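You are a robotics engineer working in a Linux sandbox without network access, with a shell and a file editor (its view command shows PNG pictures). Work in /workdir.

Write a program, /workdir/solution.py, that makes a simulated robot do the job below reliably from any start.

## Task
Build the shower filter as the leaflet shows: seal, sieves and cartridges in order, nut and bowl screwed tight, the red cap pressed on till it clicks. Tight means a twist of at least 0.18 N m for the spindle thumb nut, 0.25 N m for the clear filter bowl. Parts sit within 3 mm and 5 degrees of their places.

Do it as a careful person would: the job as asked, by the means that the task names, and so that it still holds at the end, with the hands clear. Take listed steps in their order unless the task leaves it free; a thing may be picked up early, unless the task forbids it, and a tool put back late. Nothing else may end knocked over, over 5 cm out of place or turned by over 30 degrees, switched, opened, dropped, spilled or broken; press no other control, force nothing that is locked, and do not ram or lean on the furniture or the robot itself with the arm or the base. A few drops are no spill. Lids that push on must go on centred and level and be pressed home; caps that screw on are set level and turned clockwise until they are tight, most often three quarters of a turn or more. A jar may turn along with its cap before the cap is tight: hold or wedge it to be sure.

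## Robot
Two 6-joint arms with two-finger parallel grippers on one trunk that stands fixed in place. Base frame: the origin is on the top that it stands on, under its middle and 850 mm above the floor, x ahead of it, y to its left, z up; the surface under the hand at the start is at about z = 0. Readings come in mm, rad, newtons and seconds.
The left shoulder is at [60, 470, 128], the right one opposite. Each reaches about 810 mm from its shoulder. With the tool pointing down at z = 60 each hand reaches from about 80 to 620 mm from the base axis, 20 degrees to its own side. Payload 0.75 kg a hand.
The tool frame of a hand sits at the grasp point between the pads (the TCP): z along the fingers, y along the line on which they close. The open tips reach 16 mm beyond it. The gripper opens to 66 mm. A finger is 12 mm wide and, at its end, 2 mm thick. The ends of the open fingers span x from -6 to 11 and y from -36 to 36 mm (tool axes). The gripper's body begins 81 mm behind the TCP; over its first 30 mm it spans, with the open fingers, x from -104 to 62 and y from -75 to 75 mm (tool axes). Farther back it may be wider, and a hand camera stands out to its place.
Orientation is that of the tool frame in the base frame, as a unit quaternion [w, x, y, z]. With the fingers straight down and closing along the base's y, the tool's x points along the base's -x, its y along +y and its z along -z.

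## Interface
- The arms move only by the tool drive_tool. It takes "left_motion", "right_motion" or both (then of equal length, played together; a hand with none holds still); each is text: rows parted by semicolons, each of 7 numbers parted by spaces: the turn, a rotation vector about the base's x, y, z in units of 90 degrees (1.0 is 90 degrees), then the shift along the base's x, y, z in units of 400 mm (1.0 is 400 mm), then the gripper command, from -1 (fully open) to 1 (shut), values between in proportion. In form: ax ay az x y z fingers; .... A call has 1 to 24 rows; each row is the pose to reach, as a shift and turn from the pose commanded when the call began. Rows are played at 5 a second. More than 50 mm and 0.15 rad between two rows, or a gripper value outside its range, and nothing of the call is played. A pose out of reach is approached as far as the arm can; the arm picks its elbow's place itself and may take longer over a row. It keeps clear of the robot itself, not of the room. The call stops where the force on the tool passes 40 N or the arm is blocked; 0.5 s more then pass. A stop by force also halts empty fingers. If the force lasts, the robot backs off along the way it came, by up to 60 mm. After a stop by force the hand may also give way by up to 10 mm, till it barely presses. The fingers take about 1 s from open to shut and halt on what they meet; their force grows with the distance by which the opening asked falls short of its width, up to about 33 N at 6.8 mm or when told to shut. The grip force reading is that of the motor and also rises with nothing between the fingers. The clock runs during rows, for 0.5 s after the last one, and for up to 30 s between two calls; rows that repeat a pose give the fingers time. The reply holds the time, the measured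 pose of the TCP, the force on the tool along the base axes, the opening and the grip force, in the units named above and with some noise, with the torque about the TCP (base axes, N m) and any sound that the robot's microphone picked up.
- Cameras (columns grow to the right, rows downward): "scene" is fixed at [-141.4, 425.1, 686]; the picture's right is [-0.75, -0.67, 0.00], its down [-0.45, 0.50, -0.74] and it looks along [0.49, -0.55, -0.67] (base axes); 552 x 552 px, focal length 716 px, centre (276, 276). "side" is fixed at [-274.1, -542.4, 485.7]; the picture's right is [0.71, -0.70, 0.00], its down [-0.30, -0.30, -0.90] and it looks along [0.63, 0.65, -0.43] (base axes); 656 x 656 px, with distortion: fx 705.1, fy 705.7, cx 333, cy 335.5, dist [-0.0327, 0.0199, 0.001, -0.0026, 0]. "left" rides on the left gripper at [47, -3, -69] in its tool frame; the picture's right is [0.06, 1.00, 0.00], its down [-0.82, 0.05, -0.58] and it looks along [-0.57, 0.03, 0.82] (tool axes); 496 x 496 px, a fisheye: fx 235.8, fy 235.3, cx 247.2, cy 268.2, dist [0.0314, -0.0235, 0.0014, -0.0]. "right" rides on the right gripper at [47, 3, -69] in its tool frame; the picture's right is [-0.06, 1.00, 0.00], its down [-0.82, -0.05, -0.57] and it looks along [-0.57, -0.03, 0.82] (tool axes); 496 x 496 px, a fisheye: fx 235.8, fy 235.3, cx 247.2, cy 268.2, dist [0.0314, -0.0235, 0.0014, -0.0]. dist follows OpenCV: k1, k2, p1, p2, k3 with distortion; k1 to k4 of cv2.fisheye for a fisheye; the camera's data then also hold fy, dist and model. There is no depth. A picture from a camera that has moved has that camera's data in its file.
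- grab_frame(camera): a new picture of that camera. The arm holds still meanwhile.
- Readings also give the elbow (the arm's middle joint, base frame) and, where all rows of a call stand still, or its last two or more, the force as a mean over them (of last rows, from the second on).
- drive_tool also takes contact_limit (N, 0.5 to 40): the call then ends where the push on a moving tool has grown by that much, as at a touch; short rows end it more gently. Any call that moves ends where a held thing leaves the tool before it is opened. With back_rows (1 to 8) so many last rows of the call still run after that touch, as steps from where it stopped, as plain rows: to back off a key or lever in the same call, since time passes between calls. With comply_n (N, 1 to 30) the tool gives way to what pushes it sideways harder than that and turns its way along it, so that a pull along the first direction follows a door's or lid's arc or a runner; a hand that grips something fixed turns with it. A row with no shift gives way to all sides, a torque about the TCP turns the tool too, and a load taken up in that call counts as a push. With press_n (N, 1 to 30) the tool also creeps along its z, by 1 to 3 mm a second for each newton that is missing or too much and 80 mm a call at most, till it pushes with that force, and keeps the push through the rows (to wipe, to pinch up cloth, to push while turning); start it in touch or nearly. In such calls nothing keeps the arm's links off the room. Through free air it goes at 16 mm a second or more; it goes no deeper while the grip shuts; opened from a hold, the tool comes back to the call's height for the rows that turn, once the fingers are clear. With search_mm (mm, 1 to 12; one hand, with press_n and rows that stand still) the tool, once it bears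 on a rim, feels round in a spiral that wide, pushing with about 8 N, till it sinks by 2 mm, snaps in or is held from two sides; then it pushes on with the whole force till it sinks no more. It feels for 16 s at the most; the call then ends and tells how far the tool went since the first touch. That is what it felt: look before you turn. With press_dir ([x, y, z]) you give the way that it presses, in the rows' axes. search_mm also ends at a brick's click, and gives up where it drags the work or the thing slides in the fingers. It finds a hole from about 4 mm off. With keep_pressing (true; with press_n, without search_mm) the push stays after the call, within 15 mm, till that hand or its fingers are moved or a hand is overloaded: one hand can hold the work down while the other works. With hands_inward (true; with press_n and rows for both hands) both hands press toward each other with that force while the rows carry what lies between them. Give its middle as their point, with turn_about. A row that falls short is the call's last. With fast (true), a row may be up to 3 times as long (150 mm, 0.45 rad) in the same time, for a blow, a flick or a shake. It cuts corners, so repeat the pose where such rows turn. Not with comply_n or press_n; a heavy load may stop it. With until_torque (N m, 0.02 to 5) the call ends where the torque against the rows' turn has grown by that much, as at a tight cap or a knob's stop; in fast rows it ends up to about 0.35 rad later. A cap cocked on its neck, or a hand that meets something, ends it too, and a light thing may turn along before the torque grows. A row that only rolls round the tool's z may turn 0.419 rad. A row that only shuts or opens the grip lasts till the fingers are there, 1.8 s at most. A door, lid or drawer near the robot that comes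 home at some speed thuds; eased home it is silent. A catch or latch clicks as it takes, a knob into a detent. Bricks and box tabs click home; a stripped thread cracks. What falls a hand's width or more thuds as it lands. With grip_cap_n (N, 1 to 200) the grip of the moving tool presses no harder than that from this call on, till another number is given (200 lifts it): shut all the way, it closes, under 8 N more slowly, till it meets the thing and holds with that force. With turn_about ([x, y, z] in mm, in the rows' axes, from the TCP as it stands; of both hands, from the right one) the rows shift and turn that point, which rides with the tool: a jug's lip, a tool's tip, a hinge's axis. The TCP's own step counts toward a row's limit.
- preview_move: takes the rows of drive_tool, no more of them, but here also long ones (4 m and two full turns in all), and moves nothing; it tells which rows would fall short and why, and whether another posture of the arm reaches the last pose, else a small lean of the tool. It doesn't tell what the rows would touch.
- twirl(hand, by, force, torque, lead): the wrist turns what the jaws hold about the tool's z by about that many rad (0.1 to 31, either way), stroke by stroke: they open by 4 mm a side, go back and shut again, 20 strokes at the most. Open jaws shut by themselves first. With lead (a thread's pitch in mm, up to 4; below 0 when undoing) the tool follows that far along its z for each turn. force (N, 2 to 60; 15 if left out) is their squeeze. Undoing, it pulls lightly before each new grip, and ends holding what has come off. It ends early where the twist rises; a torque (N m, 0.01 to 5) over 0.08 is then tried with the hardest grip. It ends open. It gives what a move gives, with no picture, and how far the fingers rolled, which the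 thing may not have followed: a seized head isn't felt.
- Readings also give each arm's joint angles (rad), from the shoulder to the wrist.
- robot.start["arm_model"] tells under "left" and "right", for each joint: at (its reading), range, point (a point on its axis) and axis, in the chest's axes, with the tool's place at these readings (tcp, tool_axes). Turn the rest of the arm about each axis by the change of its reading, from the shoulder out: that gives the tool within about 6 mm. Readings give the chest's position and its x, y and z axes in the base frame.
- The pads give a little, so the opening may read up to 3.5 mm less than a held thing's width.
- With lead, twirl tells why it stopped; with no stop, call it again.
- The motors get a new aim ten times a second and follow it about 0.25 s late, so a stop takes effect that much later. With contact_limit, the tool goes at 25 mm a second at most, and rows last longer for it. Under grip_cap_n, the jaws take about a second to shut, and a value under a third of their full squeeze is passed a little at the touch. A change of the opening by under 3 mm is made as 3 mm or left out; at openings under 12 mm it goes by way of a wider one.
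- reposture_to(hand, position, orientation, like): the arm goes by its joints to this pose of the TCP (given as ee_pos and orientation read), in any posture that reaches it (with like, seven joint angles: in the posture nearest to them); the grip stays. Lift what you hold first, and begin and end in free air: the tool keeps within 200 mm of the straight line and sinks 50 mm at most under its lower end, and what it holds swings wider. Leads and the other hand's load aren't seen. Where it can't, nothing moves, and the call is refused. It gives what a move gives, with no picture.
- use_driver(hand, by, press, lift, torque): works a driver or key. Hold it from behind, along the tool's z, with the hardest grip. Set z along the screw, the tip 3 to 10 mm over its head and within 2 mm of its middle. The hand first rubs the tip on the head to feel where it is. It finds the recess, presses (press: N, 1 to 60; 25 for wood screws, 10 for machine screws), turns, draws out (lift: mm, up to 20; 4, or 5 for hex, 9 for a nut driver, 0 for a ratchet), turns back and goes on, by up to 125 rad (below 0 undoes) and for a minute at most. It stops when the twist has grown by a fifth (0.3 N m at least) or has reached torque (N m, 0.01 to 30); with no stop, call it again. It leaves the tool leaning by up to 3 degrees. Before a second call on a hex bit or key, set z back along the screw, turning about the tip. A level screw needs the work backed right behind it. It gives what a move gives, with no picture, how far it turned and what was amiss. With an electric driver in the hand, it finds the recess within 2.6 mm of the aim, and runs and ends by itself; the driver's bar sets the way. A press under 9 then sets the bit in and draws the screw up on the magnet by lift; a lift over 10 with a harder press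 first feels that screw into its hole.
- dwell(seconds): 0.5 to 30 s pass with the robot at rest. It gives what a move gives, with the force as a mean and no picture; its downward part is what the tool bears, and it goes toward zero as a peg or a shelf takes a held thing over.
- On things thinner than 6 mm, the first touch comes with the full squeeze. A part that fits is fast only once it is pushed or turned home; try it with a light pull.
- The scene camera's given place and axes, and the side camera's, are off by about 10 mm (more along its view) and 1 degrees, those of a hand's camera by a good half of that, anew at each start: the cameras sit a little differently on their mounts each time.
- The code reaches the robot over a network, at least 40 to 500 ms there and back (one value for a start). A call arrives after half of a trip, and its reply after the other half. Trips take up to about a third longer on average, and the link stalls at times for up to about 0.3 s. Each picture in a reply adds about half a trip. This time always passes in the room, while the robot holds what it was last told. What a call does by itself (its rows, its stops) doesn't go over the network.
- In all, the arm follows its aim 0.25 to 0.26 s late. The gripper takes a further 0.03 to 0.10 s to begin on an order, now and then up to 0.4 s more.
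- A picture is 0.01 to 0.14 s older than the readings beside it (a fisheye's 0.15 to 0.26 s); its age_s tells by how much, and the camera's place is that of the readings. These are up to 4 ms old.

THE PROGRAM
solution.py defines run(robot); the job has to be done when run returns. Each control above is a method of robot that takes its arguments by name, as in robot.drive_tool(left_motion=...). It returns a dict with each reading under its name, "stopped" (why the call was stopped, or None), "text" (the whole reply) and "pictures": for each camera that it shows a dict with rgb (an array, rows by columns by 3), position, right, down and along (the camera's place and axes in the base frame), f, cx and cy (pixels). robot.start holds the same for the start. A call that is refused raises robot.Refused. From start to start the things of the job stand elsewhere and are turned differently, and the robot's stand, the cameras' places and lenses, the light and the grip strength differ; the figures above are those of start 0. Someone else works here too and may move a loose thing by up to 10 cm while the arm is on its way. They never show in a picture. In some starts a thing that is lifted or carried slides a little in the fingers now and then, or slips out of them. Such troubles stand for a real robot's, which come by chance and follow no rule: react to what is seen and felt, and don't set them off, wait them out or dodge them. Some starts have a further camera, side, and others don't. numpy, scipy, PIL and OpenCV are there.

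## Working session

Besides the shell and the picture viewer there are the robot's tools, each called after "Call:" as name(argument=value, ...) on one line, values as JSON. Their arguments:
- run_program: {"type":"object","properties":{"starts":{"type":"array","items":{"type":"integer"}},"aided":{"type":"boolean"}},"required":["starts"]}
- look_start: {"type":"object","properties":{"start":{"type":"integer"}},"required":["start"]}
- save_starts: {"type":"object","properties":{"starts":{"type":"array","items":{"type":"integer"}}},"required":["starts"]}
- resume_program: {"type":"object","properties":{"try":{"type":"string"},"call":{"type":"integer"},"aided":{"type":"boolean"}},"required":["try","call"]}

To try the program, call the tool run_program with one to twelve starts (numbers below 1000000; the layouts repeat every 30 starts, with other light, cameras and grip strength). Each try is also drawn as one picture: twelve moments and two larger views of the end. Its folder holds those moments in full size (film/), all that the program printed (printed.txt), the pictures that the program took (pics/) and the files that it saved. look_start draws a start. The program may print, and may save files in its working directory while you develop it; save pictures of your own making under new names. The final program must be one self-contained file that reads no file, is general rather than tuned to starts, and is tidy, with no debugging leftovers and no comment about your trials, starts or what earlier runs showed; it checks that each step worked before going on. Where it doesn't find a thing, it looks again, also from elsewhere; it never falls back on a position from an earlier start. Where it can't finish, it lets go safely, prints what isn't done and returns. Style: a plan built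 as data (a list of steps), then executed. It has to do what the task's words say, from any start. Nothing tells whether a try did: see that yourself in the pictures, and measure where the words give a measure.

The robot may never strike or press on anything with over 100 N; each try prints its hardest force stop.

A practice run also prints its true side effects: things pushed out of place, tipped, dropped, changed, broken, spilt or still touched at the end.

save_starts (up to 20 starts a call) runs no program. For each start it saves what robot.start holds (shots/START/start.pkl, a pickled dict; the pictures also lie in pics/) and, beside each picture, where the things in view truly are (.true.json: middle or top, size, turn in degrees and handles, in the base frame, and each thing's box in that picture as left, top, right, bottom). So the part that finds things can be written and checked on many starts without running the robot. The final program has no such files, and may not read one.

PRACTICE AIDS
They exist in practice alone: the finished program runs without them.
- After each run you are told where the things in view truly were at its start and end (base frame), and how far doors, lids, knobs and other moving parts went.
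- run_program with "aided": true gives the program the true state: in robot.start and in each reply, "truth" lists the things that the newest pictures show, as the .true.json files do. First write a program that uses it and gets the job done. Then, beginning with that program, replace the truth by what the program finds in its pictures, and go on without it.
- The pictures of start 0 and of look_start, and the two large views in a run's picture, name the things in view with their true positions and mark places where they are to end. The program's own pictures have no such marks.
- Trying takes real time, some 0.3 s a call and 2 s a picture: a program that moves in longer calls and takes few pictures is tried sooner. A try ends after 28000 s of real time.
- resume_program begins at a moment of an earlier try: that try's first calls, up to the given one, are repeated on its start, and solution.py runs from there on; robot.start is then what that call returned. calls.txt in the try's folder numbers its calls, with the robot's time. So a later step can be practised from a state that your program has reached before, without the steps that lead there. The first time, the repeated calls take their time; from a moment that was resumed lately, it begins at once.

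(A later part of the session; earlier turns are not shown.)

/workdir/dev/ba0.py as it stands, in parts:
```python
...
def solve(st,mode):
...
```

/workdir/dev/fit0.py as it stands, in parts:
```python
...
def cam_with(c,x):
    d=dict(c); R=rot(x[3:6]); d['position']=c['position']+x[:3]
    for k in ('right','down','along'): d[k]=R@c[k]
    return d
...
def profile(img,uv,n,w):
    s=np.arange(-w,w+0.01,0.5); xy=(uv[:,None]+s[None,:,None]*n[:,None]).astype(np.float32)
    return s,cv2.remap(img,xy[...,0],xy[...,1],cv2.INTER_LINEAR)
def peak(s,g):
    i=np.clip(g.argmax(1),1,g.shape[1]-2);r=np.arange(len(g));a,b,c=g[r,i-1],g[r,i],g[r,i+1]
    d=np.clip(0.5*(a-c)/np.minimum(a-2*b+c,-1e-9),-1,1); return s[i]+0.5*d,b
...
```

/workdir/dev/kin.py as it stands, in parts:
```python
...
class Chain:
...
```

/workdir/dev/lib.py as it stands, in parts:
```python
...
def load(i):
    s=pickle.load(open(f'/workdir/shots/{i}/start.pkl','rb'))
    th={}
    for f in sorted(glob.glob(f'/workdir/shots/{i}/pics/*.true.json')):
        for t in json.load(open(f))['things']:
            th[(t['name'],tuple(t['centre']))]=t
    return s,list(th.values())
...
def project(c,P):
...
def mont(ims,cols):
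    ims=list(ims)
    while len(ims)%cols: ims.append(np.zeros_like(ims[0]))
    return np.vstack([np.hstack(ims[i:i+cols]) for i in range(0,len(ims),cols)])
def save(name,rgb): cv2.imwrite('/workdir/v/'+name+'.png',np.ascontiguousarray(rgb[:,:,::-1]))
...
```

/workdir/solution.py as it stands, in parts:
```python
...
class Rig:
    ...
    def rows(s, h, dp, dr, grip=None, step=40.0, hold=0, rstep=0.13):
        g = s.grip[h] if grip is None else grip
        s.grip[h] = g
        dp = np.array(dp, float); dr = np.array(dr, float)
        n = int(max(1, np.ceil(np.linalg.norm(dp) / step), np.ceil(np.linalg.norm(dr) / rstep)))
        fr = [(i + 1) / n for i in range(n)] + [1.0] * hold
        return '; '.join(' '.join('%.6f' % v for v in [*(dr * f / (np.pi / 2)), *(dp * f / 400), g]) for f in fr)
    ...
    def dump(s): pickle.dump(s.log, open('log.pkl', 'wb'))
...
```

View /workdir/v/m.png

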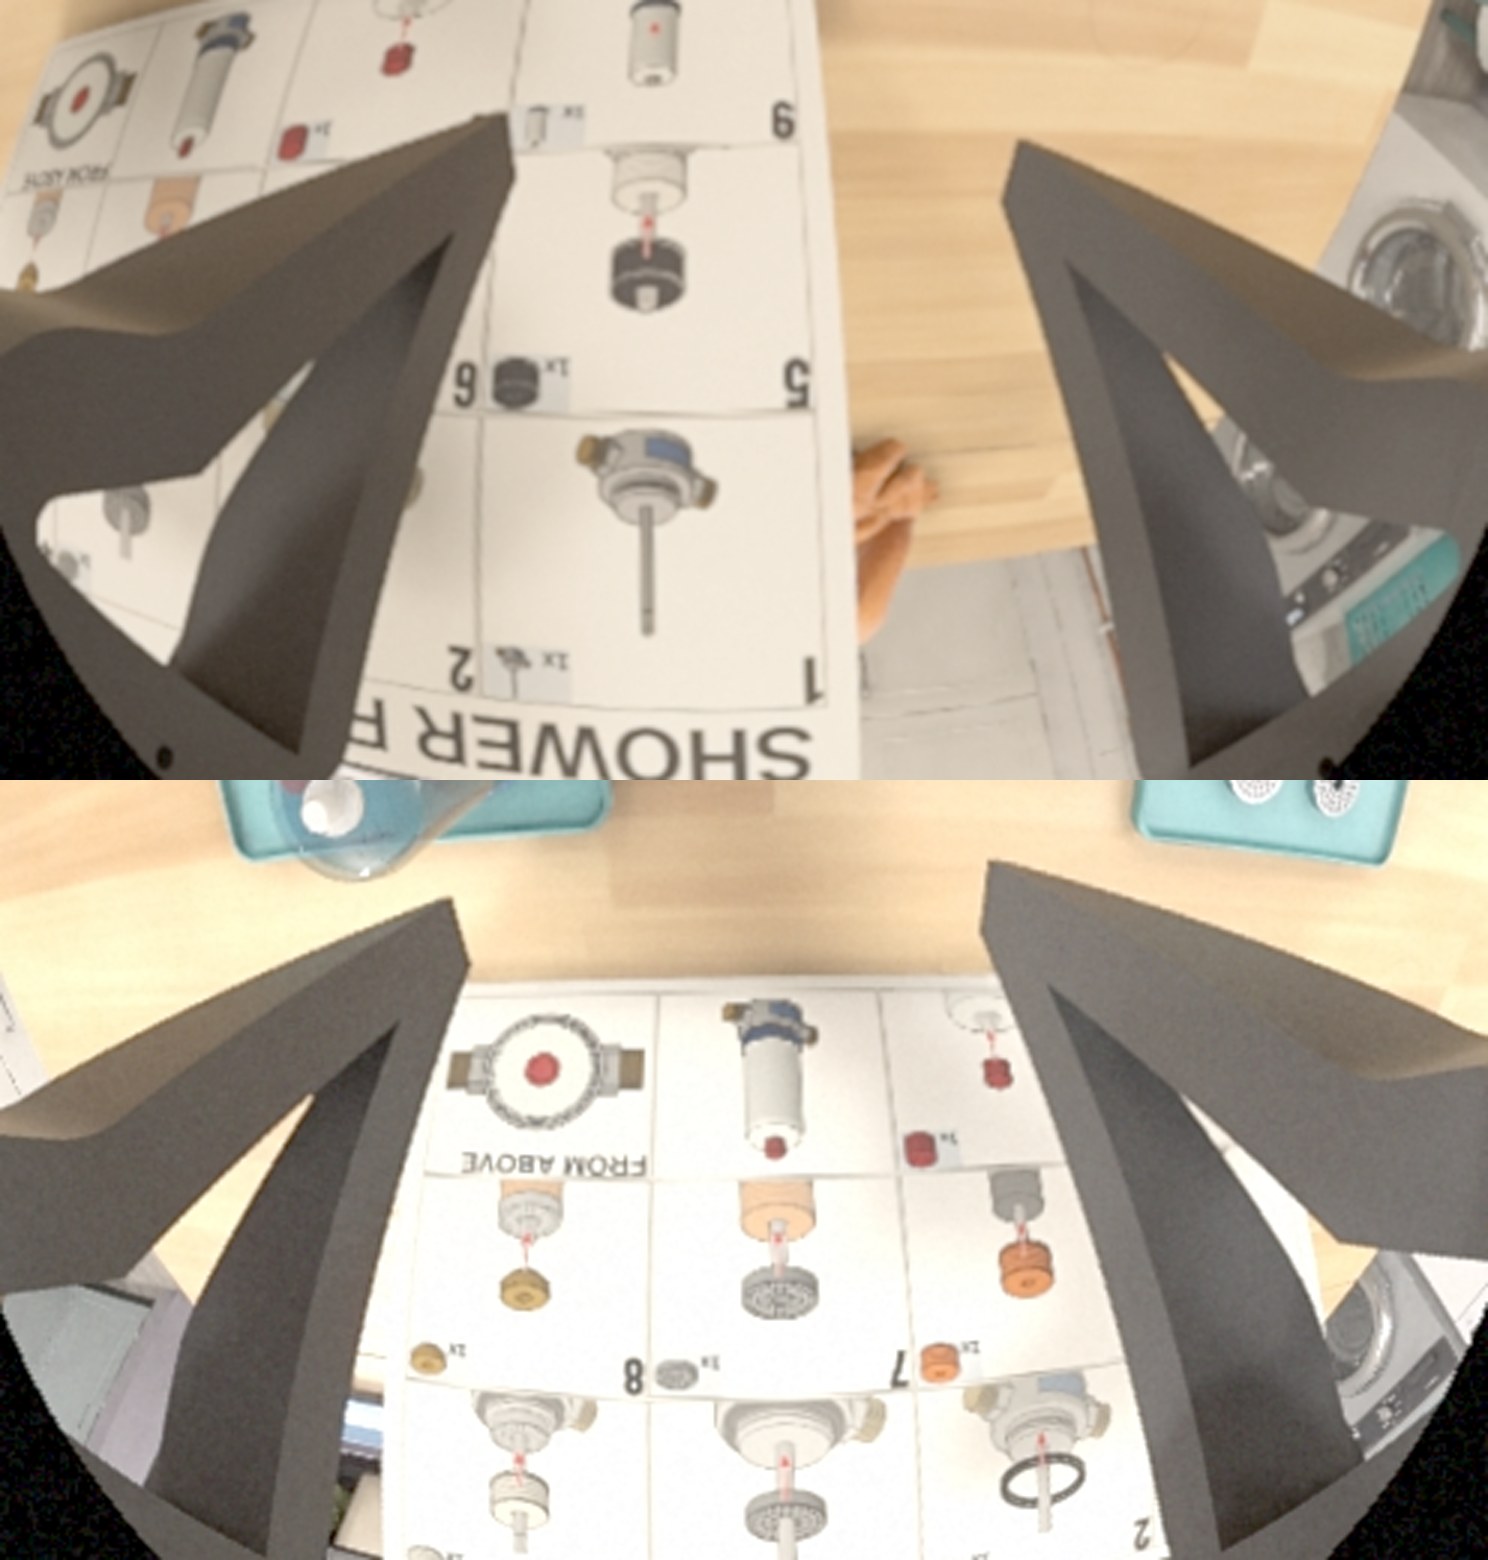

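```bash
cd /workdir; cat > dev/fing.py <<'E'
import sys; sys.path.insert(0,'/workdir/dev')
from fit0 import *
from scipy.sparse import lil_matrix
np.set_printoptions(precision=2,suppress=True,linewidth=220)
D=[]
for i in range(40):
    s,th=load(i)
    for h in ('left','right'):
        C=Chain(s,h); c=dict(s['pictures'][h]); R=C.R
        c['position']=R.T@(c['position']-C.p)
        for k in ('right','down','along'): c[k]=R.T@c[k]
        D.append((c,cv2.GaussianBlur(c['rgb'].astype(np.float32).mean(2),(0,0),0.7),s[h+'_gripper_width']))
print(np.array([d[0]['position'] for d in D[:4]]), np.array([d[0]['along'] for d in D[:4]]))
V=np.array([[12,55,-18],[7,35,16],[-6,33,16],[-12,33,-35.]])
FR=[np.linspace(0,0.93,12),np.linspace(.2,.8,5),np.linspace(0.06,1,14)]
def pts(V):
    P=np.vstack([V[k]+f[:,None]*(V[k+1]-V[k]) for k,f in enumerate(FR)]); T=np.vstack([np.tile(V[k+1]-V[k],(len(f),1)) for k,f in enumerate(FR)])
    return np.vstack([P,P*[1,-1,1]]),np.vstack([T,-T*[1,-1,1]])
def nrm(c,P,T):
    uv=project(c,P);t=project(c,P+T*1e-3)-uv;t/=np.linalg.norm(t,axis=1)[:,None]; return uv,np.stack([-t[:,1],t[:,0]],1)
X=np.zeros((len(D),6))
P,T=pts(V)
for i,(c,img,w) in enumerate(D):
    best=None
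    g=np.mgrid[-14:15:2,-14:15:2,-15:16:3].reshape(3,-1).T.astype(float)
    uv,n=nrm(c,P,T); U=project(c,P[None]-g[:,None]); 
    f=lambda U: cv2.remap(img,U[...,0].astype(np.float32),U[...,1].astype(np.float32),1)
    sc=np.clip((f(U+3*n)+5)/(f(U-3*n)+5)-1,-.2,1).sum(1)
    X[i,:3]=g[sc.argmax()]
for w in (8,5,3,2.5):
    P,T=pts(V);M=[]
    for i,(c,img,wd) in enumerate(D):
        uv,n=nrm(cam_with(c,X[i]),P,T); s,pr=profile(img,uv,n,w+1); g=pr[:,4:]-pr[:,:-4]; off,st=peak(s[2:-2],g)
        M.append((uv+n*off[:,None],n,(st>15)&(np.abs(off)<w-.3)))
    V0=V.copy()
    def res(y):
        V=y[:12].reshape(4,3);Xs=y[13:].reshape(-1,6);P,_=pts(V)
        r=[(((project(cam_with(d[0],x),P)-m[0])*m[1]).sum(1)+y[12])*m[2] for d,x,m in zip(D,Xs,M)]
        return np.r_[np.concatenate(r),(Xs/[5,5,5,.008,.008,.008]).ravel()*.1,(V-V0).ravel()*0.05,(V[2,1]-32.95)*5,y[12]]
    n=len(P);S=lil_matrix((n*len(D)+6*len(D)+14,13+6*len(D)),dtype=int);S[:,:13]=1
    for i in range(len(D)): S[n*i:n*i+n,13+6*i:19+6*i]=1; S[n*len(D)+6*i:n*len(D)+6*i+6,13+6*i:19+6*i]=1
    y=np.r_[V.ravel(),0,X.ravel()]
    from scipy.optimize._numdiff import approx_derivative, group_columns
    G=group_columns(S.tocsr())
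    for it in range(5):
        r=res(y); Jm=approx_derivative(res,y,method='2-point',abs_step=1e-5,sparsity=(S.tocsr(),G)).toarray()
        wt=np.ones(len(r)); wt[:n*len(D)]=1/(1+(r[:n*len(D)]/(w/6))**2)
        y=y-np.linalg.solve(Jm.T@(Jm*wt[:,None]),Jm.T@(r*wt))
    V=y[:12].reshape(4,3);X=y[13:].reshape(-1,6); r=res(y)[:n*len(D)].reshape(len(D),-1)
    print(w,V.ravel(),y[12],np.median(np.abs(r)),X.mean(0)*[1,1,1,57,57,57],X.std(0)*[1,1,1,57,57,57])
print(np.median(r,0)); print(np.sqrt((np.clip(r,-1,1)**2).mean(1)))
print(X[:6,:3])
E
time python3 dev/fing.py
```

```text
[[ 46.45  -4.55 -68.74]
 [ 47.62   3.13 -68.47]
 [ 46.    -3.15 -68.62]
 [ 47.27   2.61 -68.2 ]] [[-0.57  0.03  0.82]
 [-0.57 -0.04  0.82]
 [-0.57  0.04  0.82]
 [-0.57 -0.03  0.82]]
8 [ 15.75  56.35 -25.18   8.61  33.24  17.13  -0.99  32.95  14.55 -19.95  38.54 -36.28] 0.7789629522252595 0.11378622254346205 [-0.19 -0.03  0.69 -0.06 -0.   -0.02] [4.85 3.62 5.85 0.44 0.38 0.41]
5 [ 16.64  51.1  -23.24   8.69  33.4   16.67  -1.04  32.95  15.76 -19.68  38.35 -32.95] 0.14144994077992398 0.0876172477396594 [-0.09 -0.07 -0.47 -0.08 -0.   -0.04] [4.63 3.6  6.   0.45 0.35 0.41]
3 [ 17.53  54.25 -27.75   8.75  33.44  17.45  -0.93  32.95  16.28 -20.68  38.82 -33.49] 0.18729893262045205 0.08640818309279813 [-0.   -0.07  0.29 -0.09  0.   -0.04] [4.69 3.72 5.99 0.5  0.35 0.44]
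2.5 [ 16.6   51.47 -23.2    8.75  33.43  16.76  -0.92  32.95  15.63 -19.57  38.41 -32.16] 0.2023528042861732 0.09116999360115108 [-0.01 -0.07 -0.36 -0.08 -0.   -0.04] [4.66 3.67 5.98 0.48 0.34 0.42]
[-0.04 -0.01  0.01  0.02  0.01  0.    0.03 -0.    0.   -0.01 -0.01  0.03  0.06  0.01  0.01 -0.02  0.01  0.01  0.02  0.02  0.03  0.01  0.02  0.03  0.03 -0.    0.02  0.    0.    0.04  0.04 -0.03 -0.01  0.    0.02  0.02
  0.03  0.   -0.01 -0.   -0.04 -0.01  0.03 -0.01 -0.04  0.04 -0.01  0.03 -0.01  0.01  0.03  0.02  0.    0.    0.01  0.03 -0.    0.06  0.03  0.05  0.03  0.04]
[0.15 0.15 0.13 0.15 0.27 0.17 0.13 0.18 0.13 0.16 0.12 0.23 0.13 0.16 0.13 0.15 0.13 0.13 0.26 0.28 0.21 0.12 0.13 0.12 0.14 0.17 0.16 0.14 0.13 0.17 0.19 0.18 0.17 0.16 0.17 0.23 0.13 0.2  0.19 0.15 0.15 0.14 0.17
 0.15 0.15 0.16 0.17 0.12 0.16 0.2  0.19 0.2  0.11 0.14 0.14 0.15 0.23 0.2  0.13 0.22 0.11 0.13 0.12 0.12 0.18 0.14 0.18 0.18 0.17 0.13 0.13 0.18 0.12 0.11 0.22 0.15 0.16 0.16 0.19 0.2 ]
[[-3.52 -3.83  5.02]
 [ 3.19  3.36 -7.66]
 [-1.84  2.42  0.09]
 [-5.21  5.17 -2.11]
 [-6.86 -4.46  7.44]
 [ 3.44  2.12 -0.45]]
real	0m3.176s
user	0m4.746s
sys	0m0.330s
```

```bash
cd /workdir; mkdir -p src; cat > src/a_geom.py <<'E'
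"""Builds the shower filter: seal, sieves and cartridges, thumb nut, bowl, vent cap.

Lengths are in mm and angles in rad unless a name says otherwise.
"""
import cv2
import numpy as np
from scipy.spatial.transform import Rotation

UP = np.array([0.0, 0.0, 1.0])
HANDS = ("left", "right")


class Failure(Exception):
    """A step could not be carried out."""


# ---------------------------------------------------------------- geometry

def vec(*values):
    return np.array(values, float)


def norm(v):
    return np.linalg.norm(v, axis=-1)


def unit(v):
    return v / (norm(v)[..., None] + 1e-12)


def turn(rotvec):
    return cv2.Rodrigues(np.asarray(rotvec, float))[0]


def turn_between(R0, R1):
    return Rotation.from_matrix(R1 @ R0.T).as_rotvec()


def wrap(angle):
    return (angle + np.pi) % (2 * np.pi) - np.pi


def flat(angle):
    """Level unit vectors with these headings."""
    return np.stack([np.cos(angle), np.sin(angle), 0 * angle], -1)


def at_height(place, z):
    return vec(place[0], place[1], z)


def attitude(heading, lean=0.0, roll=0.0):
    """Tool axes: fingers down, leaned toward the heading, rolled about themselves."""
    down = np.diag([-1.0, 1.0, -1.0])
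    return turn(UP * heading) @ turn([0, -lean, 0]) @ down @ turn(UP * roll)


class Chain:
    """Kinematics of one arm in the base frame."""

    USED = [0, 1, 3, 4, 5, 6]

    def __init__(self, start, hand):
        model = start["arm_model"][hand]
        origin, axes = np.array(start["chest position"]), np.array(start["chest axes"])
        self.zero = np.array(model["at"])[self.USED]
        self.limits = np.array(model["range"])[self.USED]
        self.points = origin + np.array(model["point"])[self.USED] @ axes
        self.axes = unit(np.array(model["axis"])[self.USED] @ axes)
        self.tcp = origin + np.array(model["tcp"]) @ axes
        self.tool = Rotation.from_matrix((np.array(model["tool_axes"]) @ axes).T).as_matrix()

    def frames(self, q):
        """Tool place and axes, and each joint's axis and a point on it."""
        R, shift, axes, points = np.eye(3), np.zeros(3), [], []
        for axis, point, angle in zip(self.axes, self.points, q - self.zero):
            axes.append(R @ axis)
            points.append(R @ point + shift)
            R = R @ turn(axis * angle)
            shift = points[-1] - R @ point
        return R @ self.tcp + shift, R @ self.tool, np.array(axes), np.array(points)

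    def pose(self, q):
        return self.frames(q)[:2]

    def jacobian(self, q):
        p, _, axes, points = self.frames(q)
        return np.vstack([np.cross(axes, p - points).T, axes.T])

    def solve(self, p, R, q):
        """Joint angles near q for this pose, or None where it is out of reach."""
        q, scale = np.array(q, float), vec(1, 1, 1, 200, 200, 200)
        for _ in range(40):
            p0, R0 = self.pose(q)
            miss = np.r_[p - p0, turn_between(R0, R)] * scale
            if norm(miss) < 0.01:
                inside = (q > self.limits[:, 0] + 0.06) & (q < self.limits[:, 1] - 0.06)
                return q if inside.all() and q[2] > 0.42 else None
            J = self.jacobian(q) * scale[:, None]
            step = np.linalg.solve(J.T @ J + np.eye(6), J.T @ miss)
            q += step * min(1.0, 0.4 / np.abs(step).max())
        return None
E
cat > dev/e3.py <<'E'
import pickle
class Arm:
    def __init__(self, robot, name):
        self.robot, self.name = robot, name
        self.chain = Chain(robot.start, name)
        self.band = vec(2.5, 16, 8, 4, 4.5, 3.3) / 1000
        self.sag = vec(0, 13, -13, 0, 18, 0) / 1000
        self.read(robot.start); self.aim = self.q - self.sag; self.fingers = -1.0
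    def read(self, o):
        q = np.array(o[self.name + '_joint angles'])[Chain.USED]
        J = self.chain.jacobian(q)[:3]
        self.q = q + J.T @ np.linalg.solve(J @ J.T + 0.01 / 0.0004 ** 2 * np.eye(3) * 0.3, o[self.name + '_ee_pos'] - self.chain.pose(q)[0])
        self.o = o
    def play(self, aims):
        for i in range(0, len(aims), 24):
            p0, R0 = self.chain.pose(self.aim); rows = []
            for a in aims[i:i + 24]:
                p, R = self.chain.pose(a)
                rows.append(' '.join('%.6f' % v for v in [*turn_between(R0, R) / (np.pi / 2), *(p - p0) / 400, self.fingers]))
            o = self.robot.drive_tool(**{self.name + '_motion': '; '.join(rows)}); self.aim = a
        self.read(o)
    def follow(self, qs, hold=2, centre=True):
        base = self.aim - self.q; prev = self.q; aims = []; side = np.zeros(6)
        for q in qs:
            side = np.where(np.abs(q - prev) > 1e-4, np.sign(q - prev), side); prev = q
            aims.append(q + base + side * self.band)
        aims += [aims[-1]] * hold + [qs[-1] + base]
        self.play(aims); return side
    def line(self, p, R, step=20):
        p0, R0 = self.chain.pose(self.q); r = turn_between(R0, R); n = int(max(1, np.ceil(norm(p - p0) / step), np.ceil(norm(r) / 0.08)))
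        qs = []; q = self.q
        for k in range(1, n + 1):
            q = self.chain.solve(p0 + (p - p0) * k / n, turn(r * k / n) @ R0, q); qs.append(q)
        return qs
def run(robot):
    np.set_printoptions(precision=1, suppress=True, linewidth=200)
    out = open('out.txt', 'w'); rng = np.random.default_rng(0); log = []
    L = Arm(robot, 'left'); L.follow(L.line(vec(200, 330, 260), attitude(-0.8)))
    A = Arm(robot, 'right')
    for trial in range(10):
        p = vec(290, -70, 200) + rng.uniform(-20, 20, 3) * (1 if trial % 2 == 0 else 0.1); R = attitude(1.0, 0.5 * (trial > 3))
        if trial % 2: p = last + rng.uniform(-2, 2, 3)
        last = p
        for it in range(5):
            q0 = A.q
            if it == 0 and trial % 2 == 0: qs = A.line(p, R)
            else:
                d = np.zeros(6); d[:3] = np.linalg.solve(A.chain.jacobian(A.q)[:3, :3], p - A.chain.pose(A.q)[0]); d[np.abs(d) < 3e-4] = 0
                qs = [A.q + d]
            side = A.follow(qs)
            print(trial, it, 'want', (qs[-1] - q0)[:5] * 1000, 'miss', (A.q - qs[-1]) * 1000, 'xyz', A.chain.pose(A.q)[0] - p, file=out)
        q0 = A.q; A.read(robot.dwell(seconds=3)); print('creep', (A.q - q0) * 1000, file=out)
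    out.close()
E
cat src/a_geom.py dev/e3.py > solution.py
```

```text
(no output)
```

Call:
run_program(starts=[1], aided=true)

```text
start 1: the program ran to its end; ended at 120 s after 61 calls; force stops 0; side effects: none; picture: runs/005_start1/film.png
truly, at the start (base frame, mm): filter head middle [278.0, -45.0, 71.0], turned -97.0 degrees; seal ring middle [265.0, -305.0, 14.0], turned -90.0 degrees; sieve disc middle [334.0, 201.0, 8.0], turned -89.0 degrees; sieve disc middle [335.0, 141.0, 8.0], turned -89.0 degrees; white floss cartridge middle [263.0, 109.0, 15.0], turned -89.0 degrees; black carbon cartridge middle [262.0, 231.0, 15.0], turned -89.0 degrees; orange bead cartridge middle [263.0, 170.0, 15.0], turned -89.0 degrees; spindle thumb nut middle [260.0, -215.0, 11.0], turned -90.0 degrees; clear filter bowl middle [332.0, -220.0, 69.0], turned -90.0 degrees; red vent cap middle [340.0, -305.0, 12.0], turned -90.0 degrees; cartridge tray middle [298.0, 170.0, 6.0], turned -89.0 degrees; filter parts tray middle [300.0, -260.0, 6.0], turned -90.0 degrees; shower filter leaflet middle [550.0, -50.0, 133.0], turned -90.0 degrees
truly, at the end (base frame, mm): filter head middle [278.0, -45.0, 71.0], turned -97.0 degrees; seal ring middle [265.0, -305.0, 14.0], turned -90.0 degrees; sieve disc middle [334.0, 201.0, 8.0], turned -89.0 degrees; sieve disc middle [335.0, 141.0, 8.0], turned -89.0 degrees; white floss cartridge middle [263.0, 109.0, 15.0], turned -89.0 degrees; black carbon cartridge middle [262.0, 231.0, 15.0], turned -89.0 degrees; orange bead cartridge middle [263.0, 170.0, 15.0], turned -89.0 degrees; spindle thumb nut middle [260.0, -215.0, 11.0], turned -90.0 degrees; clear filter bowl middle [332.0,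 -220.0, 69.0], turned -90.0 degrees; red vent cap middle [340.0, -305.0, 12.0], turned -90.0 degrees; shower filter leaflet middle [550.0, -50.0, 133.0], turned -90.0 degrees; cartridge tray middle [298.0, 170.0, 6.0], turned -89.0 degrees; filter parts tray middle [300.0, -260.0, 6.0], turned -90.0 degrees
```

```bash
cd /workdir; cat runs/005_start1/out.txt | tr -s ' '
```

```text
0 0 want [ -22.9 62.2 201.9 -1.7 -275.6] miss [-1.5 0.6 6.7 2.4 0.5 0.4] xyz [-0.6 -1.4 -2.3]
0 1 want [ 0.5 -0.3 -7.1 0. 0. ] miss [ 1.3 -0.5 -4. 0.9 -0.9 -0. ] xyz [-0.1 1.2 1.4]
0 2 want [-1.6 0. 4.7 0. 0. ] miss [-0.5 0.3 4.3 -1. -0.4 -2. ] xyz [-0.1 -0.9 -1.4]
0 3 want [ 0.9 -0.4 -4. 0. 0. ] miss [ 0.2 0.3 -1.5 -0.4 -1.3 0. ] xyz [0.3 0.5 0.3]
0 4 want [ 0. -1. 2.5 0. 0. ] miss [0.1 0.4 0.9 0. 0.8 0. ] xyz [-0.2 -0.2 -0.4]
creep [-0.2 -0.5 1.1 -0.1 -0.6 -0. ]
1 0 want [ 0.3 2.6 -6.3 0. 0. ] miss [-0.2 -2.3 5.6 0.1 -1.9 -0. ] xyz [-0.4 -0.8 -0.6]
1 1 want [ 0. 1.3 -4. 0. 0. ] miss [-0.5 -1.1 1.3 0.8 1.2 0. ] xyz [-0.2 -0.6 0.1]
1 2 want [ 0.3 1.7 -2.3 0. 0. ] miss [ 1.1 3.3 -6.9 -0.4 0.4 -0. ] xyz [0.4 1.5 0.6]
1 3 want [-1. -3.1 6.5 0. 0. ] miss [-2.5 3.4 3.9 -0.2 -2.7 -2. ] xyz [ 0.9 -0.7 -2.7]
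1 4 want [ 2.6 -4.9 -1.7 0. 0. ] miss [ 0.1 -0. -2.7 -0.1 0.7 -0. ] xyz [0.2 0.4 0.8]
creep [-0.2 -0.9 1.5 0.9 0.1 -0. ]
2 0 want [ 2.9 98.4 -145.5 -2.9 53.6] miss [ 1. -5. 4.7 0.3 -1.6 3.2] xyz [-0.9 -0.5 1. ]
2 1 want [-1.1 4.2 -3.3 0. 0. ] miss [ 0.5 2.8 -6.5 -0.2 1.1 -0. ] xyz [0.4 1.1 0.6]
2 2 want [-0.4 -2.2 5.6 0. 0. ] miss [-0.2 1.6 -0.6 0.1 1.4 0. ] xyz [ 0. -0.1 -0.6]
2 3 want [ 0. -0.8 -0.7 0. 0. ] miss [-0.4 0.7 -3.8 -0.2 2.6 0. ] xyz [0.4 0.1 0.8]
2 4 want [0.6 0.7 1.5 0. 0. ] miss [ 1.7 -0.2 5.3 -0.3 -1.4 0. ] xyz [-1. -0.3 -1.5]
creep [-0.6 -0.4 -0.6 0.6 -0.3 -0. ]
3 0 want [ 2.6 1. -5.8 0. 0. ] miss [-1.2 -1. -2.1 -0.2 1. -0. ] xyz [ 0.6 -0.2 1.1]
3 1 want [1.3 1.6 1.2 0. 0. ] miss [ 0.5 0.2 0.4 -0.1 0.8 -2. ] xyz [-0.3 -0.1 -0.2]
3 2 want [-0.5 0.3 -1.1 0. 0. ] miss [-1.9 0.1 -2.2 1.9 -1.6 -1. ] xyz [0.9 0.4 0.6]
3 3 want [ 1.1 -1. 3.6 0. 0. ] miss [ 1.1 0.5 2.5 -1.9 -2.8 -0. ] xyz [-0.1 0.2 -1. ]
3 4 want [-0.3 -2. 0. 0. 0. ] miss [ 0.4 2. -0.6 -1.9 1.5 1. ] xyz [ 0.1 -0.2 -0.8]
creep [ 0. -0.2 -1.2 2. 1.1 0. ]
4 0 want [ 41.9 -414.2 668.6 -49.5 -753.3] miss [ 0.3 -9.9 5.3 5.6 3.4 -3.8] xyz [-2. -1.7 2.1]
4 1 want [-2.1 11. -7.5 0. 0. ] miss [ 0.3 -4.1 2.7 0.1 -0.5 -2. ] xyz [-0.5 -0.6 0.9]
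4 2 want [ 0. 3.9 -2.4 0. 0. ] miss [-0.5 4.8 -2.7 -1.2 0. 0. ] xyz [ 0.7 0.7 -1.1]
4 3 want [ 0.6 -4.8 2.8 0. 0. ] miss [ 3.6 1. -0.2 -1.9 -0. 5. ] xyz [-1.1 0.7 -0.4]
4 4 want [-2.9 -1.1 0. 0. 0. ] miss [-0.8 -0.9 0. 0.1 -0. -1. ] xyz [ 0.3 -0.2 0.5]
creep [0. 0. 0. 0. 0. 0.]
5 0 want [-0.6 -3.3 0. 0. 0. ] miss [-2.1 2.1 -0.1 1.7 -0.6 -2. ] xyz [ 0.7 -0.1 -0.8]
5 1 want [ 1.6 -2.3 0.5 0. 0. ] miss [ 1.8 1. 0.4 -1.6 -2.3 2. ] xyz [-0.3 0.6 -0.4]
5 2 want [-1.3 -1.8 1.1 0. 0. ] miss [-1.1 -0.1 -0.3 2.9 3.8 1. ] xyz [-0.2 -0.6 -0.2]
5 3 want [ 0. 1.4 -2.2 0. 0. ] miss [-0.6 -1.3 0.3 -3.2 -0.6 -1. ] xyz [ 0.7 -0.4 0.6]
5 4 want [1.9 1.1 0. 0. 0. ] miss [ 1. -1.1 -0. 3.3 -0. -4. ] xyz [-0.8 0.4 0.6]
creep [-0.1 -0.3 0.1 -0. 0.2 -0. ]
6 0 want [ -48.5 62.5 -155. 27.7 94.6] miss [-2.9 1.8 -5.8 -5.1 5.2 4.5] xyz [ 2.1 -0.7 0.9]
6 1 want [4.6 0. 2.3 0. 0. ] miss [-0.3 -0.1 3.3 0.5 -1.5 -0. ] xyz [-0.2 -0.4 -1.1]
6 2 want [ 0. -0.4 -2.3 0. 0. ] miss [ 0.8 -0.1 -0.7 -0.4 -3.8 1. ] xyz [0.2 0.8 0.7]
6 3 want [-0.6 -1.2 3.2 0. 0. ] miss [-2.2 0.6 5.4 4.4 -5. -3. ] xyz [ 0.1 -0.4 -1.9]
6 4 want [ 0.6 -2.4 -2. 0. 0. ] miss [ 1. 1.8 -6. 0.9 4.5 0. ] xyz [-0.2 0.9 1. ]
creep [-0.2 -0.7 1.7 -0.1 0. 0. ]
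7 0 want [-2.6 3.3 0. 0. 0. ] miss [ 0.6 -1.3 -0.5 -5. -0.4 -2. ] xyz [ 0.5 -0.3 0.7]
7 1 want [1.1 1.1 0.5 0. 0. ] miss [ 2. -0.3 1.7 1.7 0.2 4. ] xyz [-1.3 0.3 -0.6]
7 2 want [-2.5 0.3 -1.8 0. 0. ] miss [-0.5 -0.2 -3. -1.7 2.1 3. ] xyz [ 0.6 -0. 1. ]
7 3 want [1.1 0.9 1.6 0. 0. ] miss [ 0.1 0.1 1.8 3.7 -0.1 -3. ] xyz [-0.8 0. -0.7]
7 4 want [-1.4 0. -1.7 0. 0. ] miss [-1.1 0.2 -4. -1.9 -0.5 -2. ] xyz [1.2 0.4 1.5]
creep [ 1.1 -0.7 2.1 -2. -1.7 -0. ]
8 0 want [ 57. -16.1 -17. -27. 37.3] miss [ 0.9 2.6 -2.1 -1. 5.1 1.9] xyz [-0.3 -0.1 -0.9]
8 1 want [-0.5 -0.7 -1.4 0. 0. ] miss [-1.2 0.1 1.1 4.1 -1.8 -2. ] xyz [-0.1 0.1 -0.4]
8 2 want [ 0. -0.8 0. 0. 0. ] miss [ 0.8 1.2 -0.6 -2.4 -4.6 0. ] xyz [0.4 1. 0.2]
8 3 want [-0.3 -2.9 3.9 0. 0. ] miss [-0.3 0.7 4.3 2.5 1.2 -0. ] xyz [-0.7 -0.8 -2.2]
8 4 want [-0.6 0. -5.2 0. 0. ] miss [-0.2 -0.3 -2. -0.3 -2. 0. ] xyz [0.5 0.6 1. ]
creep [ 0.2 -0.7 -0.9 0.1 2.3 -0. ]
9 0 want [-1.3 0.3 4.4 0. 0. ] miss [-0.4 -0.4 3.8 1.1 3.5 -1. ] xyz [-0.6 -1.3 -1.6]
9 1 want [ 0. 1.7 -6.2 0. 0. ] miss [-0.3 -1.4 -1.6 1.9 -3.9 0. ] xyz [0.3 0.9 1.6]
9 2 want [-0.3 0. 4.3 0. 0. ] miss [ 0.5 -0.5 3.4 -1.9 1.9 -0. ] xyz [-0.4 -1. -1.3]
9 3 want [ 0. 1.1 -4.7 0. 0. ] miss [-1. -0.4 -5. 2. 2. -0. ] xyz [0.5 0.4 1.9]
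9 4 want [0.5 1.2 3.5 0. 0. ] miss [ 1. -0.5 2.2 -2.8 -1.7 1. ] xyz [-0.1 -0.2 -0.4]
creep [ 0. -0.2 -1.4 1. 0.5 -0. ]
```

```bash
cd /workdir; python3 - <<'E'
s=open('dev/e3.py').read()
s=s[:s.index('def run')]+'''
def run(robot):
    log = []
    L = Arm(robot, 'left'); L.follow(L.line(vec(200, 330, 260), attitude(-0.8)))
    A = Arm(robot, 'right'); A.follow(A.line(vec(290, -70, 200), attitude(1.0, 0.5)))
    for j, steps in ((0, [1] * 12 + [-0.5] * 24), (1, [3] * 9 + [0.5] * 14 + [-3] * 14 + [-.5] * 10), (2, [2] * 8 + [0.5] * 14 + [-2] * 12 + [-.5] * 10), (4, [1] * 12 + [-1] * 20)):
        for d in steps:
            a = A.aim.copy(); a[j] += d / 1000; A.play([a, a]); log.append((j, A.aim.copy(), A.q.copy(), A.o['right_ee_pos'], A.o['right_joint angles']))
    pickle.dump(log, open('log.pkl', 'wb'))
'''
open('dev/e4.py','w').write(s)
E
cat src/a_geom.py dev/e4.py > solution.py
cat >> dev/lib.py <<'E'
def plot(series,name,w=900,h=380,cols=2):
    "series: list of (title,[(x,y),...])"
    ims=[]
    for title,cs in series:
        im=np.full((h,w,3),255,np.uint8); X=np.concatenate([np.asarray(c[0],float) for c in cs]);Y=np.concatenate([np.asarray(c[1],float) for c in cs])
        x0,x1,y0,y1=X.min(),X.max()+1e-9,Y.min(),Y.max()+1e-9
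        fx=lambda x:50+(np.asarray(x)-x0)/(x1-x0)*(w-70); fy=lambda y:h-25-(np.asarray(y)-y0)/(y1-y0)*(h-50)
        for t in np.linspace(0,1,6):
            y=y0+t*(y1-y0);x=x0+t*(x1-x0)
            cv2.line(im,(50,int(fy(y))),(w-20,int(fy(y))),(225,225,225));cv2.putText(im,'%.3g'%y,(0,int(fy(y))+4),0,.4,(0,0,0))
            cv2.putText(im,'%.3g'%x,(int(fx(x))-15,h-6),0,.4,(0,0,0))
        for k,c in enumerate(cs):
            col=[(220,0,0),(0,150,0),(0,0,220),(200,120,0),(150,0,150),(0,150,150)][k%6]; p=np.stack([fx(c[0]),fy(c[1])],1).astype(np.int32)
            cv2.polylines(im,[p],False,col,1,cv2.LINE_AA)
            for q in p: cv2.circle(im,tuple(int(v) for v in q),2,col,-1)
        cv2.putText(im,title,(60,15),0,.5,(0,0,0)); ims.append(im)
    save(name,mont(ims,cols))
E
```

```text
(no output)
```

Call:
run_program(starts=[1], aided=true)

```text
start 1: the program ran to its end; ended at 182 s after 161 calls; force stops 0; side effects: none; picture: runs/006_start1/film.png
truly, at the start (base frame, mm): filter head middle [278.0, -45.0, 71.0], turned -97.0 degrees; seal ring middle [265.0, -305.0, 14.0], turned -90.0 degrees; sieve disc middle [334.0, 201.0, 8.0], turned -89.0 degrees; sieve disc middle [335.0, 141.0, 8.0], turned -89.0 degrees; white floss cartridge middle [263.0, 109.0, 15.0], turned -89.0 degrees; black carbon cartridge middle [262.0, 231.0, 15.0], turned -89.0 degrees; orange bead cartridge middle [263.0, 170.0, 15.0], turned -89.0 degrees; spindle thumb nut middle [260.0, -215.0, 11.0], turned -90.0 degrees; clear filter bowl middle [332.0, -220.0, 69.0], turned -90.0 degrees; red vent cap middle [340.0, -305.0, 12.0], turned -90.0 degrees; cartridge tray middle [298.0, 170.0, 6.0], turned -89.0 degrees; filter parts tray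 middle [300.0, -260.0, 6.0], turned -90.0 degrees; shower filter leaflet middle [550.0, -50.0, 133.0], turned -90.0 degrees
truly, at the end (base frame, mm): filter head middle [278.0, -45.0, 71.0], turned -97.0 degrees; seal ring middle [265.0, -305.0, 14.0], turned -90.0 degrees; sieve disc middle [334.0, 201.0, 8.0], turned -89.0 degrees; sieve disc middle [335.0, 141.0, 8.0], turned -89.0 degrees; white floss cartridge middle [263.0, 109.0, 15.0], turned -89.0 degrees; black carbon cartridge middle [262.0, 231.0, 15.0], turned -89.0 degrees; orange bead cartridge middle [263.0, 170.0, 15.0], turned -89.0 degrees; spindle thumb nut middle [260.0, -215.0, 11.0], turned -90.0 degrees; clear filter bowl middle [332.0, -220.0, 69.0], turned -90.0 degrees; red vent cap middle [340.0, -305.0, 12.0], turned -90.0 degrees; shower filter leaflet middle [550.0, -50.0, 133.0], turned -90.0 degrees; filter parts tray middle [300.0, -260.0, 6.0], turned -90.0 degrees; cartridge tray middle [298.0, 170.0, 6.0], turned -89.0 degrees
```

```bash
cd /workdir; cat > /tmp/a.py <<'E'
import sys; sys.path.insert(0,'/workdir/dev')
from lib import *
L=pickle.load(open('runs/006_start1/log.pkl','rb')); S=[]
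for j in (0,1,2,4):
    l=[x for x in L if x[0]==j]; a=np.array([x[1] for x in l])*1000; q=np.array([x[2] for x in l])*1000
    S.append((f'joint {j}: reading vs aim (others: 0,1,2,4)',[(a[:,j]-a[0,j],q[:,k]-q[0,k]) for k in (0,1,2,4)]))
plot(S,'m',w=700)
E
python3 /tmp/a.py
```

```text
(no output)
```

View /workdir/v/m.png

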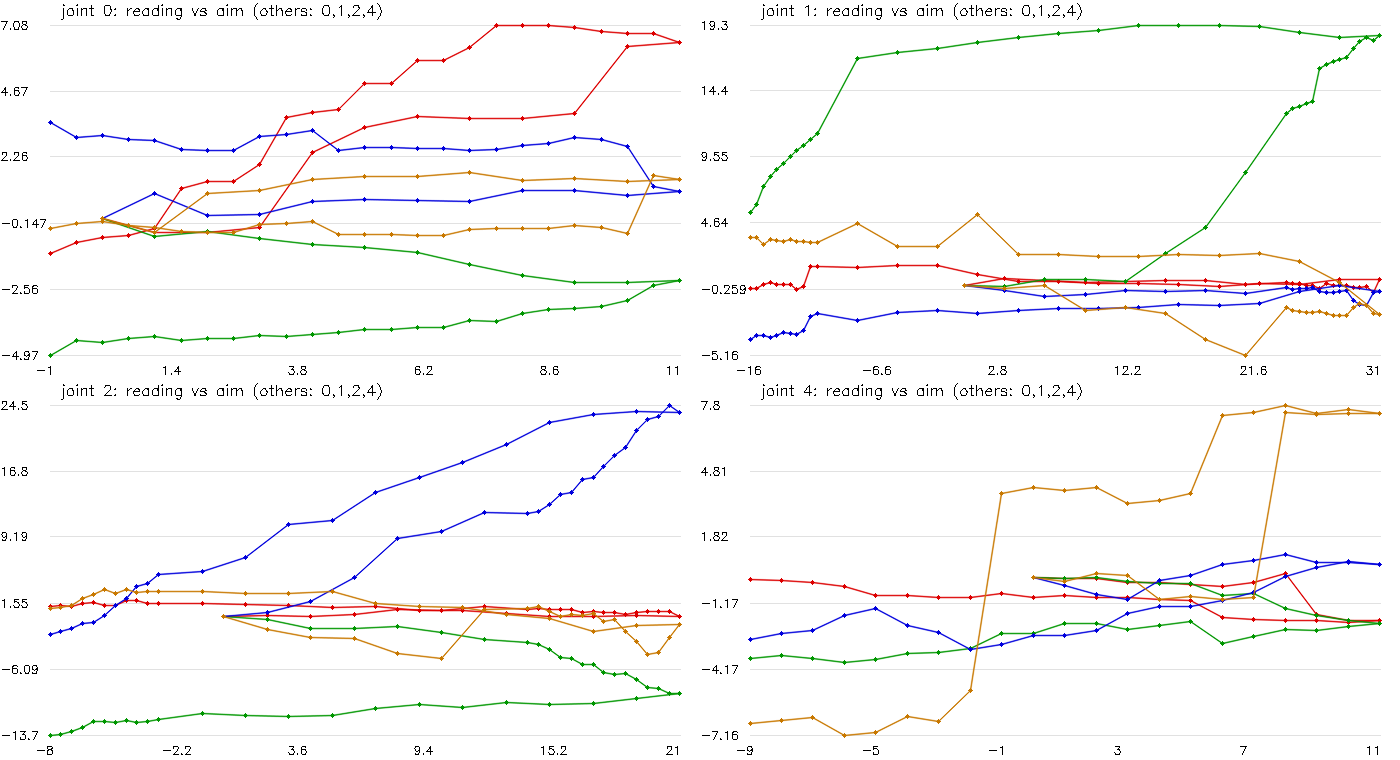

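```bash
cd /workdir; python3 - <<'E'
s=open('dev/e3.py').read()
s=s[:s.index('def run')]+'''
def run(robot):
    np.set_printoptions(precision=1, suppress=True, linewidth=200)
    out = open('out.txt', 'w'); rng = np.random.default_rng(0)
    L = Arm(robot, 'left'); L.follow(L.line(vec(200, 330, 260), attitude(-0.8)))
    A = Arm(robot, 'right'); p = vec(290, -70, 200); R = attitude(1.0, 0.5); A.follow(A.line(p, R))
    a0 = A.aim.copy(); q0 = A.q.copy()
    u = flat(1.0); F = np.array([u, np.cross(UP, u), UP])
    for name, back, n in (('joint fast', vec(-15, -20, -20, -20, 20, -20) / 1000, 1), ('joint slow', vec(-15, -20, -20, -20, 20, -20) / 1000, 6), ('joint 3', vec(-8, -10, -10, 0, 0, 0) / 1000, 3)):
        side = -np.sign(back); E = []; E2 = []
        for k in range(7):
            d = rng.uniform(-2, 2, 6) / 1000 * np.abs(side)
            t = a0 + d
            A.play([t + back - side * A.band] * 3 + [t + back * (1 - (i + 1) / n) + side * A.band for i in range(n)] + [t + side * A.band] * 2)
            E.append(F @ (A.o['right_ee_pos'] - A.chain.pose(q0 + d)[0]))
            qd = A.chain.solve(A.chain.pose(q0 + d)[0] - UP * 8, A.chain.pose(q0 + d)[1], q0) - q0 - d
            s2 = np.where(np.abs(qd) > 0.001, np.sign(qd), 0)
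            A.play([t + qd * (i + 1) / 4 + s2 * A.band for i in range(4)] + [t + qd + s2 * A.band])
            E2.append(F @ (A.o['right_ee_pos'] - A.chain.pose(q0 + d)[0]))
        print(name, qd * 1000, file=out); print(np.c_[E, E2], np.std(np.c_[E, E2], 0).round(2).tolist(), file=out)
    for k in range(5):
        o = robot.dwell(seconds=1); print(o['right_ee_pos'], o['right_joint angles'], o['right_orientation'], file=out)
    out.close()
'''
open('dev/e4.py','w').write(s)
E
cat src/a_geom.py dev/e4.py > solution.py
```

```text
(no output)
```

Call:
run_program(starts=[1], aided=true)

```text
start 1: the program ran to its end; ended at 101 s after 49 calls; force stops 0; side effects: none; picture: runs/007_start1/film.png
truly, at the start (base frame, mm): filter head middle [278.0, -45.0, 71.0], turned -97.0 degrees; seal ring middle [265.0, -305.0, 14.0], turned -90.0 degrees; sieve disc middle [334.0, 201.0, 8.0], turned -89.0 degrees; sieve disc middle [335.0, 141.0, 8.0], turned -89.0 degrees; white floss cartridge middle [263.0, 109.0, 15.0], turned -89.0 degrees; black carbon cartridge middle [262.0, 231.0, 15.0], turned -89.0 degrees; orange bead cartridge middle [263.0, 170.0, 15.0], turned -89.0 degrees; spindle thumb nut middle [260.0, -215.0, 11.0], turned -90.0 degrees; clear filter bowl middle [332.0, -220.0, 69.0], turned -90.0 degrees; red vent cap middle [340.0, -305.0, 12.0], turned -90.0 degrees; cartridge tray middle [298.0, 170.0, 6.0], turned -89.0 degrees; filter parts tray middle [300.0, -260.0, 6.0], turned -90.0 degrees; shower filter leaflet middle [550.0, -50.0, 133.0], turned -90.0 degrees
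truly, at the end (base frame, mm): filter head middle [278.0, -45.0, 71.0], turned -97.0 degrees; seal ring middle [265.0, -305.0, 14.0], turned -90.0 degrees; sieve disc middle [334.0, 201.0, 8.0], turned -89.0 degrees; sieve disc middle [335.0, 141.0, 8.0], turned -89.0 degrees; white floss cartridge middle [263.0, 109.0, 15.0], turned -89.0 degrees; black carbon cartridge middle [262.0, 231.0, 15.0], turned -89.0 degrees; orange bead cartridge middle [263.0, 170.0, 15.0], turned -89.0 degrees; spindle thumb nut middle [260.0, -215.0, 11.0], turned -90.0 degrees; clear filter bowl middle [332.0, -220.0, 69.0], turned -90.0 degrees; red vent cap middle [340.0, -305.0, 12.0], turned -90.0 degrees; filter parts tray middle [300.0, -260.0, 6.0], turned -90.0 degrees; shower filter leaflet middle [550.0, -50.0, 133.0], turned -90.0 degrees; cartridge tray middle [298.0, 170.0, 6.0], turned -89.0 degrees
```

```bash
cd /workdir; cat runs/007_start1/out.txt | tr -s ' '
```

```text
joint fast [ -0. 5. 20.9 -0.6 -25.9 1. ]
[[-1.8 0.9 1.1 -1.4 -0.1 -7.4]
 [-1.3 0.1 0.6 -1.3 -0.3 -7.3]
 [-1.1 0.3 0.4 -1.3 0. -7.9]
 [-1.7 -0.2 0.4 -1.8 -0.2 -7.7]
 [-2.8 -0.1 0.6 -2.4 -0.4 -8.2]
 [-2. 0.1 0.4 -2.3 0.6 -7.5]
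 [-2.4 -0.3 0.3 -2.3 0.2 -7.5]] [0.55, 0.4, 0.24, 0.48, 0.32, 0.28]
joint slow [ -0. 5. 21. -0.6 -26. 0.9]
[[-1.9 0.2 0.3 -1.9 0.3 -7.6]
 [-2.2 0.2 0.5 -2.2 0.7 -7.5]
 [-1.7 0.1 -0.4 -2.1 -0.1 -8. ]
 [-1.9 0.2 -0.6 -1.9 0.1 -7.8]
 [-2.2 -0.2 0.2 -2. 0.6 -8.1]
 [-1.9 0.2 -0.6 -2.5 0.3 -8.6]
 [-1.5 0.3 0.1 -2.4 0.2 -7.9]] [0.22, 0.16, 0.43, 0.22, 0.25, 0.35]
joint 3 [ -0. 5. 21. -0.6 -26. 0.9]
[[-3. -0.4 -1. -2.2 -0.5 -7.8]
 [-2. -0.8 -0. -2.7 -0.8 -7.7]
 [-3. -0.4 -0.5 -2.5 -0.2 -7.7]
 [-2.6 -0.6 -0.1 -2.2 -0.8 -8.9]
 [-3.2 -0.5 -0.3 -2.2 -0.5 -8.3]
 [-3.2 -0.6 -0.3 -2.8 -0.5 -8. ]
 [-3.5 -0.6 -1.3 -2.4 -0.2 -8. ]] [0.46, 0.14, 0.44, 0.23, 0.23, 0.39]
[287.8, -74.1, 187.8] [1.059, 0.033, 0.0, 1.745, -0.03, 0.874, 0.07] [0.212, -0.466, 0.851, 0.118]
[287.8, -74.3, 187.3] [1.058, 0.033, 0.0, 1.747, -0.03, 0.874, 0.07] [0.212, -0.466, 0.851, 0.118]
[288.0, -74.5, 187.1] [1.058, 0.033, 0.0, 1.747, -0.03, 0.874, 0.07] [0.212, -0.466, 0.851, 0.118]
[288.0, -74.5, 186.7] [1.058, 0.033, 0.0, 1.747, -0.03, 0.874, 0.07] [0.211, -0.466, 0.851, 0.117]
[287.6, -74.6, 186.4] [1.058, 0.035, 0.0, 1.749, -0.03, 0.874, 0.07] [0.211, -0.466, 0.851, 0.117]
```

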